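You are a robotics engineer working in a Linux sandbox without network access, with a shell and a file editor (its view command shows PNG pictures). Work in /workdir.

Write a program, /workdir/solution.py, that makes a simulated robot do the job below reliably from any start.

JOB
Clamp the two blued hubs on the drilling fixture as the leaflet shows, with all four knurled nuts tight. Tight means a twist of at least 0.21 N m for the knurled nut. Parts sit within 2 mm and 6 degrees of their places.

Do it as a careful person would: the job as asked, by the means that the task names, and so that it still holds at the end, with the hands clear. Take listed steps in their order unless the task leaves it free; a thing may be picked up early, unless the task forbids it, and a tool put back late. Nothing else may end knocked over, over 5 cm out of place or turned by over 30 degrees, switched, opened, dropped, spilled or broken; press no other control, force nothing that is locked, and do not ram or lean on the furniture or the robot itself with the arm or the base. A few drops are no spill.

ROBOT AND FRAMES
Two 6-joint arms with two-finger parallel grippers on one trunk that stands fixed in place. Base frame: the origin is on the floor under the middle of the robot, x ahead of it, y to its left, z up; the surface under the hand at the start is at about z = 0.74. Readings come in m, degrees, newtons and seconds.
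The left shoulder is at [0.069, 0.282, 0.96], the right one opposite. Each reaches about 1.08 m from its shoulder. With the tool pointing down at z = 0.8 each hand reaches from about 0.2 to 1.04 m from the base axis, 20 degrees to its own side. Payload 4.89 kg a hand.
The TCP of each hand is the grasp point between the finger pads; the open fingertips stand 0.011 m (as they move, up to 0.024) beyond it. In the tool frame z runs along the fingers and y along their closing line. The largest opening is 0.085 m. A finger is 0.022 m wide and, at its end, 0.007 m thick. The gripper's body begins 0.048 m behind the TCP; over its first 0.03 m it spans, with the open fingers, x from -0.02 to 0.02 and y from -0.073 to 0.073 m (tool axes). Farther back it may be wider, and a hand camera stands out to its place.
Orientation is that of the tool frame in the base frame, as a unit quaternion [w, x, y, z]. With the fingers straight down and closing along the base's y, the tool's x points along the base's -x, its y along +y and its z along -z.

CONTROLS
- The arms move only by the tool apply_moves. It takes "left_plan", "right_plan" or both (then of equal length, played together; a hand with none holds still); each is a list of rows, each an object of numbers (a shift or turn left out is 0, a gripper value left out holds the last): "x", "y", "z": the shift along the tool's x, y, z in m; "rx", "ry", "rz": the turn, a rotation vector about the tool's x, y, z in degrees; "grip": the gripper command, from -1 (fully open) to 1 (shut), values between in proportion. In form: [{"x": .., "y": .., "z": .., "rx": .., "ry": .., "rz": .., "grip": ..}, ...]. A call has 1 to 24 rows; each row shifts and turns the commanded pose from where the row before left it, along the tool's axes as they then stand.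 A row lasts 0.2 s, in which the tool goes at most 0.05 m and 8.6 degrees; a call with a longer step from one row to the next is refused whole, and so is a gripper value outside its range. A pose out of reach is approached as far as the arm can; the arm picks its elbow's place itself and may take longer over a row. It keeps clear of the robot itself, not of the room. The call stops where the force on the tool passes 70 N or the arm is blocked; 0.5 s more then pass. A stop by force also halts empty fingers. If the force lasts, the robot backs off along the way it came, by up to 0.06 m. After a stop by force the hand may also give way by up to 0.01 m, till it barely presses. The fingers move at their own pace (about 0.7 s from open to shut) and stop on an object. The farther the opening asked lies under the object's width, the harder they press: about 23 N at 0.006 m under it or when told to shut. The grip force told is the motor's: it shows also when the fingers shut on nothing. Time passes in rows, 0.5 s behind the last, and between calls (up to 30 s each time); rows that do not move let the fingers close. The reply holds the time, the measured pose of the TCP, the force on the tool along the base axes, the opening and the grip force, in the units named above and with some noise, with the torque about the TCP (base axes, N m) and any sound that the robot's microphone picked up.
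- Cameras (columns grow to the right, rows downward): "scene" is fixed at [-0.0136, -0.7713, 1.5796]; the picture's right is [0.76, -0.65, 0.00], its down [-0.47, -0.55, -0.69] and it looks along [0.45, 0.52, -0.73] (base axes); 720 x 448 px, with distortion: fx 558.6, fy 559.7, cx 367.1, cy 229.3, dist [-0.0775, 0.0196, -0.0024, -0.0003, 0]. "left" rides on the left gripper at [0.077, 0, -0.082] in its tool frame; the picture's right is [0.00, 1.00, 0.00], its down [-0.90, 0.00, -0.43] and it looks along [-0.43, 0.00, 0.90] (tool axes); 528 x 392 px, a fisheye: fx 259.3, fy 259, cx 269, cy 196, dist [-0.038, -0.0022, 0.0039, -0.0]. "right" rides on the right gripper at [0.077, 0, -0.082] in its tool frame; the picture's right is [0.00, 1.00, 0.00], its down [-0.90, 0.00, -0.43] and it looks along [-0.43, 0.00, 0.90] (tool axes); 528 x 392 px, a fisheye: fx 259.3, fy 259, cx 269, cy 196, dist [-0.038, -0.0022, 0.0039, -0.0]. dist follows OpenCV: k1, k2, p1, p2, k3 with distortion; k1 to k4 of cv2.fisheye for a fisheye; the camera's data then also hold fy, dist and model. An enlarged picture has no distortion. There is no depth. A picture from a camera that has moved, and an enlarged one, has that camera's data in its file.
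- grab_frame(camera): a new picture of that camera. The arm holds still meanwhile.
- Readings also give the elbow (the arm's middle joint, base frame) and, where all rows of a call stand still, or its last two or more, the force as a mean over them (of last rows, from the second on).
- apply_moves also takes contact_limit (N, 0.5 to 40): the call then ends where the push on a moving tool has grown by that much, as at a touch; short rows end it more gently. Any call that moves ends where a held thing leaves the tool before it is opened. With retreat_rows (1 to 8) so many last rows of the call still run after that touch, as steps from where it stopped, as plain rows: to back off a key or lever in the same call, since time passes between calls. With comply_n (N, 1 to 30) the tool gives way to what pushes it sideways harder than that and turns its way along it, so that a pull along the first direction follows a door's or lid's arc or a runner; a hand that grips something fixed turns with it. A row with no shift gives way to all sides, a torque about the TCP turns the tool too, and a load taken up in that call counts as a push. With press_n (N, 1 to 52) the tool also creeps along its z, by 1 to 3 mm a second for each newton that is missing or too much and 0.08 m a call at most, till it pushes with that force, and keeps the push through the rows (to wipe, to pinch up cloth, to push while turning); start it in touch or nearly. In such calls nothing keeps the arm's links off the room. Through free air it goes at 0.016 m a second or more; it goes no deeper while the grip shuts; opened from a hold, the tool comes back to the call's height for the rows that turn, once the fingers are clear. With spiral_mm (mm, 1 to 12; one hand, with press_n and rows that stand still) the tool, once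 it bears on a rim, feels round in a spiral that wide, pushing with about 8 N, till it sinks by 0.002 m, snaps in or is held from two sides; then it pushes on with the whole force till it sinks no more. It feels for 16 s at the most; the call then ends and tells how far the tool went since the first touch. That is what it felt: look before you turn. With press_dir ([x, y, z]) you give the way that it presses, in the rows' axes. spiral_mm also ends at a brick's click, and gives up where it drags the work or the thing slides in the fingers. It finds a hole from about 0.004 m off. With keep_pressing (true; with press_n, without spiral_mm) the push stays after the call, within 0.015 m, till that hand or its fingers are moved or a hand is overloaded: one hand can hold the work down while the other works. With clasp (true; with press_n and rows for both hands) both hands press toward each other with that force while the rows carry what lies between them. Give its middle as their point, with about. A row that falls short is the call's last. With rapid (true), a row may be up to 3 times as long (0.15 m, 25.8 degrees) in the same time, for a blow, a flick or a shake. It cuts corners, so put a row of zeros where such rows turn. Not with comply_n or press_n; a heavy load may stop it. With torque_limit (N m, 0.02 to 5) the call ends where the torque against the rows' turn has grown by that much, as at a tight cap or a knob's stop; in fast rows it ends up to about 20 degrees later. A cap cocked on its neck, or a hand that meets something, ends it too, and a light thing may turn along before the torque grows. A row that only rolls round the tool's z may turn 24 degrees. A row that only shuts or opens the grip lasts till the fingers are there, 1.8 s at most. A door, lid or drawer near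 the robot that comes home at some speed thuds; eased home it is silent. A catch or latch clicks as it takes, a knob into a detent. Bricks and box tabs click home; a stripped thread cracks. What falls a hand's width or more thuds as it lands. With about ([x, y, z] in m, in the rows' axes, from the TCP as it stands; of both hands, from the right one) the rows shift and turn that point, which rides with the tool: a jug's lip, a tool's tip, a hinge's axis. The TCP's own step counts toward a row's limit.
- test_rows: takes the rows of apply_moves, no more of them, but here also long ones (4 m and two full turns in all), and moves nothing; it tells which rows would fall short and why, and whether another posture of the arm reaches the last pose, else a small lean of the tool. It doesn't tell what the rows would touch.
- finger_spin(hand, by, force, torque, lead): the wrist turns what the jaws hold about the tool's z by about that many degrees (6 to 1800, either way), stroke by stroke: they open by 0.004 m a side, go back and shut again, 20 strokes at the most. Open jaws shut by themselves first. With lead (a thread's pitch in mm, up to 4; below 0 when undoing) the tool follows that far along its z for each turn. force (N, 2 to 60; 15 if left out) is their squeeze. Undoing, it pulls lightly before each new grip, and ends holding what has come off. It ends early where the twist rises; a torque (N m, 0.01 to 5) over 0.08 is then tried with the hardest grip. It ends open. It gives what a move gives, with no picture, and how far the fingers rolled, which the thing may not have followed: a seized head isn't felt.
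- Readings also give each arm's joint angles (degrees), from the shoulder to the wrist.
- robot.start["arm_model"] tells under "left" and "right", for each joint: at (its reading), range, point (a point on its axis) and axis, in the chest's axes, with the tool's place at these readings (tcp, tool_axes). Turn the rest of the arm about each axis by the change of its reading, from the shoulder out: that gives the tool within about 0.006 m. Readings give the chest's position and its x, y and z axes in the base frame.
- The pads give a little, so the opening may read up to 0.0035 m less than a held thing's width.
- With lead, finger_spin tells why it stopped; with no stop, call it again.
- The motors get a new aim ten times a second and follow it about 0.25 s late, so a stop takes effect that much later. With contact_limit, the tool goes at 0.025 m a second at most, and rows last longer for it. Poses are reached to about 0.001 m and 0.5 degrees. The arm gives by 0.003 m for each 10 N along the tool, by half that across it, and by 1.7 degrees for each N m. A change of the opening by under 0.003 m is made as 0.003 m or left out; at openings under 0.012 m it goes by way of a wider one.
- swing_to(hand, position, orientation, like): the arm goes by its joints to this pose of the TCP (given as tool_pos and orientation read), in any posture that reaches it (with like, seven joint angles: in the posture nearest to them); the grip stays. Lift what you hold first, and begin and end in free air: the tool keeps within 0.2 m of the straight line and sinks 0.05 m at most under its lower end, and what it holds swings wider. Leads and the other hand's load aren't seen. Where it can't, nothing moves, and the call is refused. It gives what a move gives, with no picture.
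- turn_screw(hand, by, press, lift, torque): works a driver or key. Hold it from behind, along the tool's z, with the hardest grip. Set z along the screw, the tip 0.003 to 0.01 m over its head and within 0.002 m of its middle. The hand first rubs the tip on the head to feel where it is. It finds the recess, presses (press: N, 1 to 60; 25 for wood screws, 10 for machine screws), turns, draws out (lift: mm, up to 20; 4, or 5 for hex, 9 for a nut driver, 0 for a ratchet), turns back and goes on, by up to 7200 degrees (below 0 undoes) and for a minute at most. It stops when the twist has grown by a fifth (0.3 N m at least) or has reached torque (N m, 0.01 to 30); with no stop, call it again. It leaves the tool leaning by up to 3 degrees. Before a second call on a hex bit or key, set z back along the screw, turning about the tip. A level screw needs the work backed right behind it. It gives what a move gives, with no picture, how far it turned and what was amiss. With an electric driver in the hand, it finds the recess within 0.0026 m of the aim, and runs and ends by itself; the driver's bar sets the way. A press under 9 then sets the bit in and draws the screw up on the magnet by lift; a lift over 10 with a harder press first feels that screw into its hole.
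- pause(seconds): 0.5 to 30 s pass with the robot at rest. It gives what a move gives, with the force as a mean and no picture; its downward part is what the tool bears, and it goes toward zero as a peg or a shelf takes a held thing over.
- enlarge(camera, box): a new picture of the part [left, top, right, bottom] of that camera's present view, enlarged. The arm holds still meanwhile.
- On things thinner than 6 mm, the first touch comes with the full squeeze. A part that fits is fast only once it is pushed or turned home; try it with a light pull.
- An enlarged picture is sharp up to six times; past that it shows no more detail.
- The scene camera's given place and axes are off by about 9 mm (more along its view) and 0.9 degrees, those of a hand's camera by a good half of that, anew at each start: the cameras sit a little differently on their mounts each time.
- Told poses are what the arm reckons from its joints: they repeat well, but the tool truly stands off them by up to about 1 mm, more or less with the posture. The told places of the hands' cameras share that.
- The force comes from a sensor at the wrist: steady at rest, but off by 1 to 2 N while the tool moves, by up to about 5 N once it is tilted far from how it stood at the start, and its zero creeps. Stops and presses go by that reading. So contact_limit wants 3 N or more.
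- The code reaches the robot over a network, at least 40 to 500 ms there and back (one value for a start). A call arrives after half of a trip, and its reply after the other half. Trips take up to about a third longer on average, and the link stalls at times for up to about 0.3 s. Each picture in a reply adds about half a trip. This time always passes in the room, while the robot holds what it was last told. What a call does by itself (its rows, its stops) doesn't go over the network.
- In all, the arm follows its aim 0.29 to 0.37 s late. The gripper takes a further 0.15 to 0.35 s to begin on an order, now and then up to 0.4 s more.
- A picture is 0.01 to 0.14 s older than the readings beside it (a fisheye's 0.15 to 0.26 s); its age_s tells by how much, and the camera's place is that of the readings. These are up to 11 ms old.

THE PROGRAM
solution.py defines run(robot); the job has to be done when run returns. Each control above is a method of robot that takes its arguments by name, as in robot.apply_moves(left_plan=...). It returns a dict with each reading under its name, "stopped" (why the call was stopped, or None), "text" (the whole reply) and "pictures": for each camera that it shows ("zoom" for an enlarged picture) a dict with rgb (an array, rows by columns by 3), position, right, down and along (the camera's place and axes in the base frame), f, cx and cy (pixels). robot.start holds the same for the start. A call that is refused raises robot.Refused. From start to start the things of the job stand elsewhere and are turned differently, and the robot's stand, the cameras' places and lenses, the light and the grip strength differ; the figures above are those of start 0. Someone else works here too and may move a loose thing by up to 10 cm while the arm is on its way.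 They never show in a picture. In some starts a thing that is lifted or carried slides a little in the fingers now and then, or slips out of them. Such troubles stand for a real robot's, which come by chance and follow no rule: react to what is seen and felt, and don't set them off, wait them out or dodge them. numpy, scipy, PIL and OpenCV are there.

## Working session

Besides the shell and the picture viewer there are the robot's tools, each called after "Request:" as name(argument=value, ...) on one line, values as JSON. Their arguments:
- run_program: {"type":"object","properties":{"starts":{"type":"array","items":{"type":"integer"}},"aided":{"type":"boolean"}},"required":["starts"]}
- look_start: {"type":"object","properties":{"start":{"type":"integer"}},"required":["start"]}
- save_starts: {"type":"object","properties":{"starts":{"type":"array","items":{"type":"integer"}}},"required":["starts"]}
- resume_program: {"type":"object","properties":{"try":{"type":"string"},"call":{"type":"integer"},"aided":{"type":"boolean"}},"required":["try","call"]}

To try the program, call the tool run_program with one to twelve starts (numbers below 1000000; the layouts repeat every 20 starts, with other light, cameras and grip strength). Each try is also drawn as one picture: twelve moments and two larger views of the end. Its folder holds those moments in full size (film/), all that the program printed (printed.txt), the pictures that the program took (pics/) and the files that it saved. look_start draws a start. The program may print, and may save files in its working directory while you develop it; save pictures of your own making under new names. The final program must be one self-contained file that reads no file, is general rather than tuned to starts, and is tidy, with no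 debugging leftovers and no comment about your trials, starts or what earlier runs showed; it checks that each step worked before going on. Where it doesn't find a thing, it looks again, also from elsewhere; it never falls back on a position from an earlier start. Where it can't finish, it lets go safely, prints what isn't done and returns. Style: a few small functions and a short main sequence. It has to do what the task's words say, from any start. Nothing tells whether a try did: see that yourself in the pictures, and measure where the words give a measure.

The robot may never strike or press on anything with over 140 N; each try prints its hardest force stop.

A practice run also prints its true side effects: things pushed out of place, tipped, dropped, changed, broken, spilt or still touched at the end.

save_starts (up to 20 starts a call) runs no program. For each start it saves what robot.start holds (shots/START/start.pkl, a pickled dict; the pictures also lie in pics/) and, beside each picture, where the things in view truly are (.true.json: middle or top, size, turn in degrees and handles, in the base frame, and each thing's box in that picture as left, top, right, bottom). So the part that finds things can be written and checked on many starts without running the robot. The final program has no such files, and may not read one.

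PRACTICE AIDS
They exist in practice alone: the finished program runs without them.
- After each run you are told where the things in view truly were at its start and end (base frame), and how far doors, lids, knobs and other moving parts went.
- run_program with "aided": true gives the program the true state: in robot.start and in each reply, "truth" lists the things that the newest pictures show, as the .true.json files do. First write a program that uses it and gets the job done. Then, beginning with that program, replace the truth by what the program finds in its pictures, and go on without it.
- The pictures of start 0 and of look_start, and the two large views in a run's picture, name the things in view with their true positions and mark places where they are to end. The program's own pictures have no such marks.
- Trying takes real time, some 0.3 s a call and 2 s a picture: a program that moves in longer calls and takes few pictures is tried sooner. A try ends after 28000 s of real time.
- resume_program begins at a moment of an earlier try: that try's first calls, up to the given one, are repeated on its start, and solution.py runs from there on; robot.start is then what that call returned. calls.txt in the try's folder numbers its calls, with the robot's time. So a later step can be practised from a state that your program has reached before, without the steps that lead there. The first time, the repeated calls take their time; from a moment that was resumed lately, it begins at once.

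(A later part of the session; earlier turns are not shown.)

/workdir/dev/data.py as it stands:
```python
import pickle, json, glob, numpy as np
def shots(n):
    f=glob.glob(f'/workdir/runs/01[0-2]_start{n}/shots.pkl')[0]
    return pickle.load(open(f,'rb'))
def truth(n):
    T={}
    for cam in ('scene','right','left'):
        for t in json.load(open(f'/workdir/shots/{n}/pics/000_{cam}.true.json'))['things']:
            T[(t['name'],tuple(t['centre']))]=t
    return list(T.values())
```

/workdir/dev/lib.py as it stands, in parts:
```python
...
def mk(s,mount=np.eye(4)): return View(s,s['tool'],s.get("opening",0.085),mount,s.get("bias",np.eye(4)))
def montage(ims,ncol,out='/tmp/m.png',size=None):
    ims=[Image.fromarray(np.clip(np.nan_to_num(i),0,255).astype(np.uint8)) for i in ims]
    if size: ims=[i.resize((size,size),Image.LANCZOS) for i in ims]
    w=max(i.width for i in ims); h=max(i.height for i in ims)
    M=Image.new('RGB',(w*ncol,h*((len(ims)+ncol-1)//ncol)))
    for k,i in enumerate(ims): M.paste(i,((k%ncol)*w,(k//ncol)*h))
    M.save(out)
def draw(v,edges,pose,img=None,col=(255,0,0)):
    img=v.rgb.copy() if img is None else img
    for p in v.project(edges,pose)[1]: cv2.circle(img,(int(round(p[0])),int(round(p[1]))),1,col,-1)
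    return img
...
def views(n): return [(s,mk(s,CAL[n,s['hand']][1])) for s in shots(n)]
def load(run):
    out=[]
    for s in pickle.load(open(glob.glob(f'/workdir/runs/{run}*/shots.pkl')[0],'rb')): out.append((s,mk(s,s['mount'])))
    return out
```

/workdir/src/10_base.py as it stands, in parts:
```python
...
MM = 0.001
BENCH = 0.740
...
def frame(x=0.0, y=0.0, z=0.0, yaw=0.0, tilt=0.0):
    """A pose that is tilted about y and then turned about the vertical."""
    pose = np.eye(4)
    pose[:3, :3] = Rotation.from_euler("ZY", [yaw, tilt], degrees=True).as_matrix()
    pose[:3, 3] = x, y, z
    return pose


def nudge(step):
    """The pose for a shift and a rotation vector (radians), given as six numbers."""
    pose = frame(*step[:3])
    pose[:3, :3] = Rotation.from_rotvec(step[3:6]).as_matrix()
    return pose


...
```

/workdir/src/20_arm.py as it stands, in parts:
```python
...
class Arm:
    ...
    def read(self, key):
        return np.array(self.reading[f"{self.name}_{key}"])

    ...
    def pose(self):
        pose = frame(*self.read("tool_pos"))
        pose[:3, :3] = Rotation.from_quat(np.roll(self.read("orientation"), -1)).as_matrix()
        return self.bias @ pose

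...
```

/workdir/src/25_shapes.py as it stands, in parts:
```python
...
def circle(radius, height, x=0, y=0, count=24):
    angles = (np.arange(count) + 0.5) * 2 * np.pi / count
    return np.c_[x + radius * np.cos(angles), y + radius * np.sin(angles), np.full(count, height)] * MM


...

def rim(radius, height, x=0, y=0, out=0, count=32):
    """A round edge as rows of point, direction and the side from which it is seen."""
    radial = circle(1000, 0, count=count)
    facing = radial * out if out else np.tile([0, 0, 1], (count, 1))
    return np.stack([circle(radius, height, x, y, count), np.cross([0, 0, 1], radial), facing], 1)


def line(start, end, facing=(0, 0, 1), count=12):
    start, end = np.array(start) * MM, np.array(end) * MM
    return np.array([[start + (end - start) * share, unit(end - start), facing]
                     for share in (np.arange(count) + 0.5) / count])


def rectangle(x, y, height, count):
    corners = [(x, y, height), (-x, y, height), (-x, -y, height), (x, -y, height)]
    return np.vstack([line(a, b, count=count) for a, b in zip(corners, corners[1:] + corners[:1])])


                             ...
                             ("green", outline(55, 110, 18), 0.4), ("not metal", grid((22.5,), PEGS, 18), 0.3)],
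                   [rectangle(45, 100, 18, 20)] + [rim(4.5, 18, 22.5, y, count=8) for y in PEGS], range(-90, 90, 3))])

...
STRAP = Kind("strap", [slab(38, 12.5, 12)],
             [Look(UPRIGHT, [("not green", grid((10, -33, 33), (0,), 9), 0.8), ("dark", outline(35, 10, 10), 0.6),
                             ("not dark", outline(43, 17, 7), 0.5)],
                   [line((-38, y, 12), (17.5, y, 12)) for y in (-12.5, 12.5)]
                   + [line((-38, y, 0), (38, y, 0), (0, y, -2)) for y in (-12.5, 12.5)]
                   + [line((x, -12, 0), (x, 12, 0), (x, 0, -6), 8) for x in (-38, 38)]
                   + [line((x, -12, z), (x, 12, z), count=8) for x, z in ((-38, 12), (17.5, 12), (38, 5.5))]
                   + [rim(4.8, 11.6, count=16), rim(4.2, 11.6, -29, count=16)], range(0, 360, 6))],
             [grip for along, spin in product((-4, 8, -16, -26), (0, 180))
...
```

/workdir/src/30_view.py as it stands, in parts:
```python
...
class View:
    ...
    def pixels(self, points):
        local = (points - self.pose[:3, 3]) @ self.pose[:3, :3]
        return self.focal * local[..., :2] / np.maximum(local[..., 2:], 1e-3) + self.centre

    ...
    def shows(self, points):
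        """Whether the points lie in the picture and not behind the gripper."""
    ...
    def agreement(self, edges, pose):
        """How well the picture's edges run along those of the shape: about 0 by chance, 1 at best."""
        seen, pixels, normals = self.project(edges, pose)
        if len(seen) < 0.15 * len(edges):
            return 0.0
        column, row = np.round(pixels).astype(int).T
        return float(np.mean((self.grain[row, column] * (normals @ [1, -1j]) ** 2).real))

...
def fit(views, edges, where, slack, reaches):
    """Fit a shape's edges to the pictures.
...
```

```bash
cd /workdir; python3 - <<'EOF'
s=open('/workdir/src/25_shapes.py').read()
i=s.index('def rim('); j=s.index('def line(')
s=s[:i]+'''def rim(radius, height, out=0, x=0, y=0, count=24):
    """A round edge, as rows of point, direction and the side it is seen from (up, plus out times outward)."""
    radial = circle(1000, 0, count=count)
    return np.stack([circle(radius, height, x, y, count), np.cross([0, 0, 1], radial), out * radial + [0, 0, 1]], 1)


'''+s[j:]
s=s.replace("rim(4.5, 18, 22.5, y, count=8)","rim(4.5, 18, 0, 22.5, y, 8)")
open('/workdir/src/25_shapes.py','w').write(s)
EOF
cat > /tmp/n.py <<'EOF'
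exec(open('/workdir/dev/lib.py').read())
S=load('015'); ims=[]
P={'hub':(8,(.575,-.505),[(10,71,-1),(11,72,0),(15.05,72,0),(16,71,1),(16,38,20),(18,36,20),(30.7,36,3),(32.7,34,1)]),
'post':(12,(.455,.025),[(2.4,50,0),(3.5,49,1),(3.5,42,20),(8.3,42,0),(9,41.3,1),(9,37,20),(9,31,20)]),
'washer':(16,(.494,.129),[(4.3,30.3,-1),(5,31,0),(10.95,31,0),(11.5,30.4,1),(11.5,26.4,20)]),
'ring':(20,(.345,.214),[(23.2,30.7,-1),(24.5,32,0),(27.85,32,0),(28.85,31,1)]),
'nut':(24,(.3325,.0065),[(4.2,15,-1),(5.2,16,0),(14,16,0),(15,15,1),(15,7,20)])}
for name,(i,c,prof) in P.items():
    V=[v for s,v in S[i:i+4]]; prof=np.array(prof,float); c=np.array(c,float)
    def E(pr): return np.vstack([rim(r,z,o,count=48) for r,z,o in pr])
    n=fit(V,E(prof),lambda n,v:frame(*(c+n[:2]),BENCH+n[2]),[.003,.003,.001],(3,2,1,.5,.3)); c=c+n[:2]; prof[:,1]+=n[2]*1e3
    out=[]
    for k,(r,z,o) in enumerate(prof):
        e=rim(r,0,o,count=64)
        m=fit(V,e,lambda m,v:frame(*c,BENCH+z*MM+m[1])@np.diag([1+m[0]/r,1+m[0]/r,1,1]),[1,.001],(.5,.4,.3,.3))
        prof[k,:2]+=m[0],m[1]*1e3
        out.append(f"({prof[k,0]:.2f},{prof[k,1]:.2f},q{np.mean([v.agreement(rim(*prof[k],count=64),frame(*c,BENCH)) for v in V]):.2f})")
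    print(name,c*1e3,*out)
    for v in V[:2]: ims.append(draw(v,E(prof)[::2],frame(*c,BENCH))[::-1,::-1])
# strap
V=[v for s,v in S[4:8]]; L=STRAP.looks[0]
p=frame(.446,-.352,BENCH,173); n=fit(V,L.edges,lambda n,v:p@frame(n[0],n[1],0,n[2]),[.003,.003,3],(3,2,1,.5)); p=p@frame(n[0],n[1],0,n[2])
for nm,e in dict(side1=line((-38,12.5,12),(17,12.5,12)),side2=line((-38,-12.5,12),(17,-12.5,12)),tail=line((-38,-12,12),(-38,12,12)),ridge=line((17.5,-12,12),(17.5,12,12)),nose=line((38,-12,5.5),(38,12,5.5)),tailb=line((-38,-12,0),(-38,12,0),(-38,0,-6)),noseb=line((38,-12,0),(38,12,0),(38,0,-6))).items():
    m=fit(V,e,lambda m,v:p@frame(*m),[.002,.002,.002 if nm[-1]!='b' else 1e-6],(1.5,1,.5,.3)); print(nm,m*1e3)
for r,z,o,x in ((5.45,12,0,0),(4.4,11,-1,0),(4.95,12,0,-29),(3.75,10.8,-1,-29)):
    m=fit(V,rim(r,0,o,count=48),lambda m,v:p@frame(x*MM+m[2],m[3],z*MM+m[1])@np.diag([1+m[0]/r,1+m[0]/r,1,1]),[1,.001,.002,.002],(1,.6,.4,.3,.3)); print(r+m[0],z+m[1]*1e3,x+m[2]*1e3,m[3]*1e3)
ims+=[draw(v,L.edges,p)[::-1,::-1] for v in V[:2]]
montage(ims,4,size=480)
EOF
sed -i 's/rim(4.2, 11.6, -29, count=16)/rim(4.2, 11.6, 0, -29, count=16)/' src/25_shapes.py; python3 /tmp/n.py
```

```text
hub [ 574.925 -504.741] (9.93,71.90,q0.82) (10.91,72.92,q0.78) (14.96,72.98,q0.82) (16.07,72.56,q0.84) (15.98,40.43,q0.94) (18.02,38.75,q0.95) (30.39,37.94,q0.93) (32.89,34.40,q0.66)
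post [455.878  25.029] (2.29,51.13,q0.79) (3.52,49.86,q0.68) (3.51,43.18,q0.75) (8.38,43.30,q0.90) (8.82,41.80,q0.96) (8.84,36.81,q0.91) (9.00,31.63,q0.89)
washer [494.646 129.477] (4.33,31.26,q0.94) (4.93,32.21,q0.96) (10.87,32.24,q0.83) (11.45,31.43,q0.73) (11.46,27.85,q0.48)
ring [345.721 214.108] (23.16,31.62,q0.92) (24.37,32.85,q0.73) (27.71,32.84,q0.85) (28.91,31.47,q0.80)
nut [332.015   5.382] (4.33,17.32,q0.70) (5.15,18.12,q0.83) (13.85,18.06,q0.88) (14.98,16.31,q0.66) (15.13,10.78,q0.48)
side1 [-0.041 -0.451  1.438]
side2 [0.048 0.383 1.241]
tail [-0.324  0.03   1.051]
ridge [0.047 0.018 0.091]
nose [-0.612  0.008 -0.61 ]
tailb [0. 0. 0.]
noseb [0. 0. 0.]
5.277347257837362 11.323031934366385 0.4276017713615456 0.1276381208652279
4.492616258668284 12.436081420286381 0.27895163427509184 -0.014302585430090739
4.853382112400669 10.664841686032357 -28.617679481761094 0.1269393038226212
3.9613731190105903 9.89931483968778 -28.7053383612723 0.0028364816296505683
```

View /tmp/m.png

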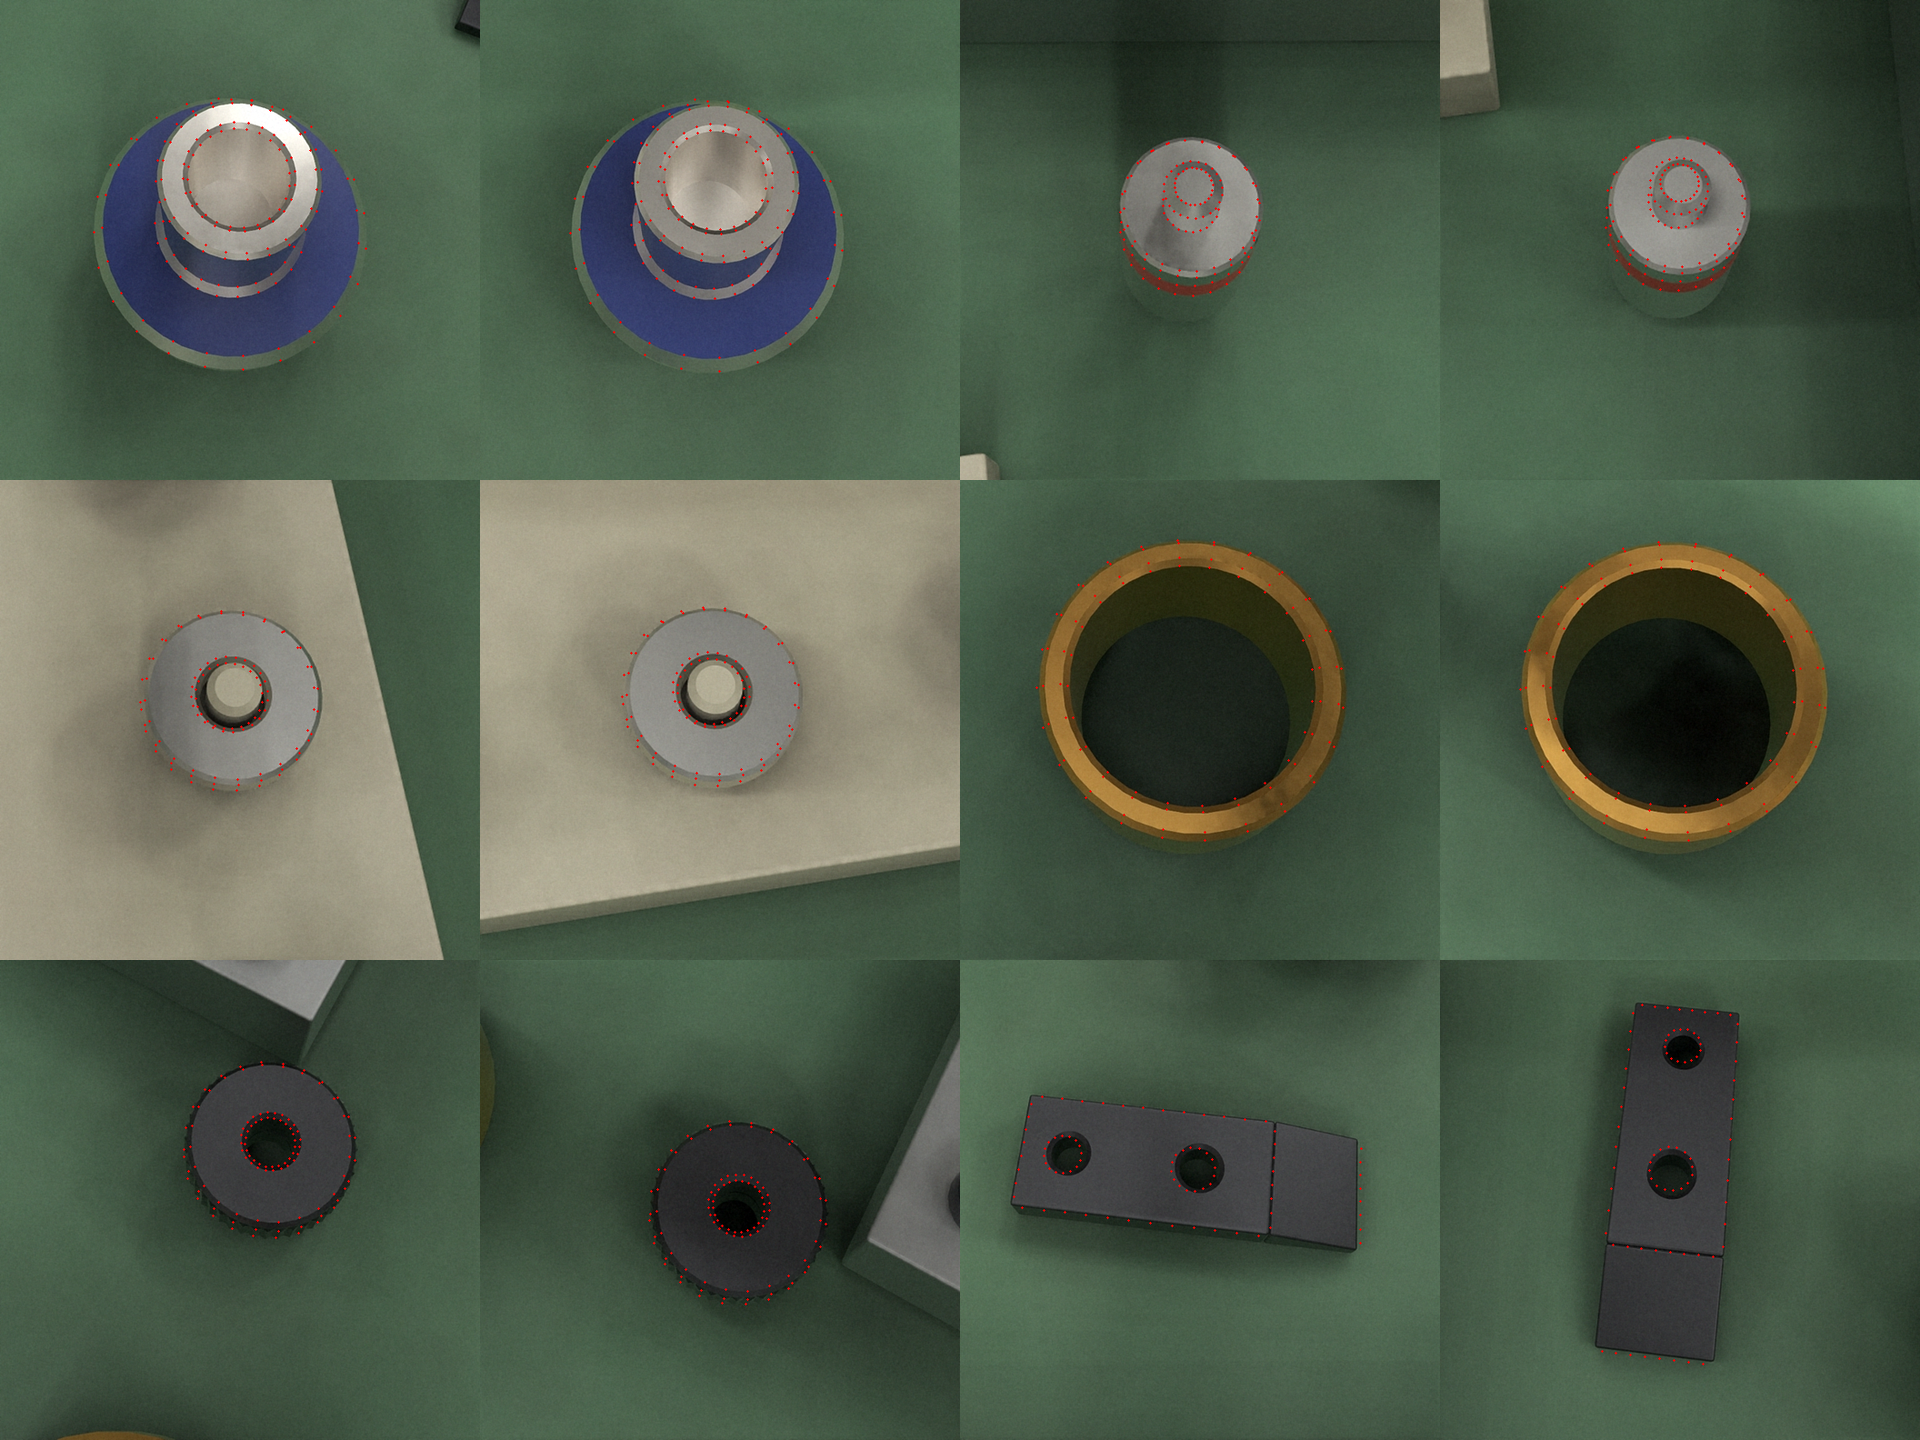

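```bash
cd /workdir; cat > /tmp/o.py <<'EOF'
exec(open('/workdir/dev/lib.py').read())
S=load('015'); raw=[s for s,v in S]
R=rectangle(109.8,134.8,25,30)
PK=np.vstack([rim(r,z,o,0,y,32) for y in(-65,65) for r,z,o in ((30.25,25,0),(29.25,24,-1),(29.25,13,-20))])
HO=np.vstack([rim(r,z,o,x,y,12) for y in(-65,65) for x in (-87,87) for r,z,o in ((6.25,25,0),(5.25,24,-1))])
def cal(ss,E,free=False):
    V=[mk(s) for s in ss]; P0=frame(.445,-.15,BENCH)
    def where(q,view): return view.pose@inv(view.told@nudge(q[3:9]))@P0@frame(q[0],q[1],0,q[2])@np.diag([1+q[9],1+q[10],1,1])
    q=fit(V,E,where,[.02,.02,5,.01,.01,.01,.02,.02,.02]+[.01 if free else 1e-9]*2,[30,15,8,4,2,1,.6])
    return q
def test(M):
    out=[]
    for i,c,E in ((16,(.494,.129),np.vstack([rim(4.93,31),rim(10.9,31)])),(20,(.345,.214),np.vstack([rim(24.4,32),rim(27.75,32),rim(23.15,30.75,-1),rim(28.9,30.8,1)])),(8,(.575,-.505),np.vstack([rim(10.9,72),rim(15,72),rim(30.5,37,3)]))):
        V=[mk(s,M) for s in raw[i:i+4]]
        n=fit(V,E,lambda n,v:frame(*(np.array(c)+n[:2]),BENCH+n[2]),[.003,.003,.002],(3,2,1,.5,.3)); p=frame(*(np.array(c)+n[:2]),BENCH)
        d=[]
        for v in V:
            m=fit([v],E,lambda m,v:p@frame(*m),[.002,.002],(1,.5,.3)); d.append(v.tool[:3,:3].T@np.r_[m,0]*1e3)
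        out.append(np.mean(d,0)[:2].round(2))
    return out
for nm,E in (('rect',R),('rect+pk',np.vstack([R,PK,HO])),('pk',np.vstack([PK,HO]))):
    for free in (False,True):
        q=cal(raw[:4],E,free); print(nm,free,q[:2]*1e3,q[3:6]*1e3,np.degrees(q[6:9]),q[9:]*[110,135],test(nudge(q[3:9])))
x=np.load('/tmp/x0.npy')[6:]; print('old',test(nudge(x[:6])))
EOF
python3 /tmp/o.py
```

```text
rect False [0.012 0.234] [ 8.359 -0.532  4.115] [ 0.137 -0.052  0.146] [0. 0.] [array([-0.27, -0.3 ]), array([-0.07, -0.25]), array([-0.26, -0.28])]
rect True [0.01  0.236] [ 8.447 -0.521  3.643] [ 0.124 -0.067  0.151] [0.2   0.229] [array([-0.23, -0.27]), array([ 0.11, -0.2 ]), array([-0.18, -0.24])]
rect+pk False [0.012 0.209] [8.624 0.275 4.142] [ 0.259 -0.091  0.122] [0. 0.] [array([-0.55, -0.16]), array([-0.49, -0.12]), array([-0.35, -0.08])]
rect+pk True [0.016 0.213] [8.665 0.356 3.541] [ 0.252 -0.1    0.13 ] [0.295 0.268] [array([-0.54, -0.17]), array([-0.32, -0.09]), array([-0.28, -0.08])]
pk False [0.09 0.22] [7.89  0.843 4.086] [0.332 0.049 0.147] [0. 0.] [array([-0.35, -0.2 ]), array([-0.09,  0.01]), array([0.04, 0.02])]
pk True [0.073 0.244] [7.986 1.032 3.277] [0.339 0.025 0.152] [0.501 0.356] [array([-0.36, -0.16]), array([-0.22,  0.  ]), array([ 0.03, -0.  ])]
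old [array([-0.2 , -0.08]), array([-0.02, -0.05]), array([-0.19, -0.04])]
```

```bash
cd /workdir; cat > /tmp/p.py <<'EOF'
exec(open('/workdir/dev/lib.py').read())
ims=[]
for s,v in views(4):
    p=np.array([.337,.012,.749])
    if v.shows(p[None])[0] and s['tag']!='first':
        c=v.pixels(p); ims.append(cv2.resize(cv2.getRectSubPix(v.rgb,(110,110),tuple(c)),(330,330),interpolation=cv2.INTER_CUBIC))
S=load('015'); s,v=S[32]
E=np.vstack([rim(15,z,20,count=48) for z in (6,9,15.6)]+[rim(13.85,17),rim(5.15,17),rim(10,0,20)])
ims=ims[:8]+[cv2.resize(draw(v,E,v.tool@s['note'],v.rgb*2)[::-1,::-1][130:460,100:430],(330,330))]
ims+=[cv2.resize(S[30][1].rgb[::-1,::-1][100:430,100:430]*2,(330,330))]
montage(ims,5)
EOF
python3 /tmp/p.py
```

```text
(no output)
```

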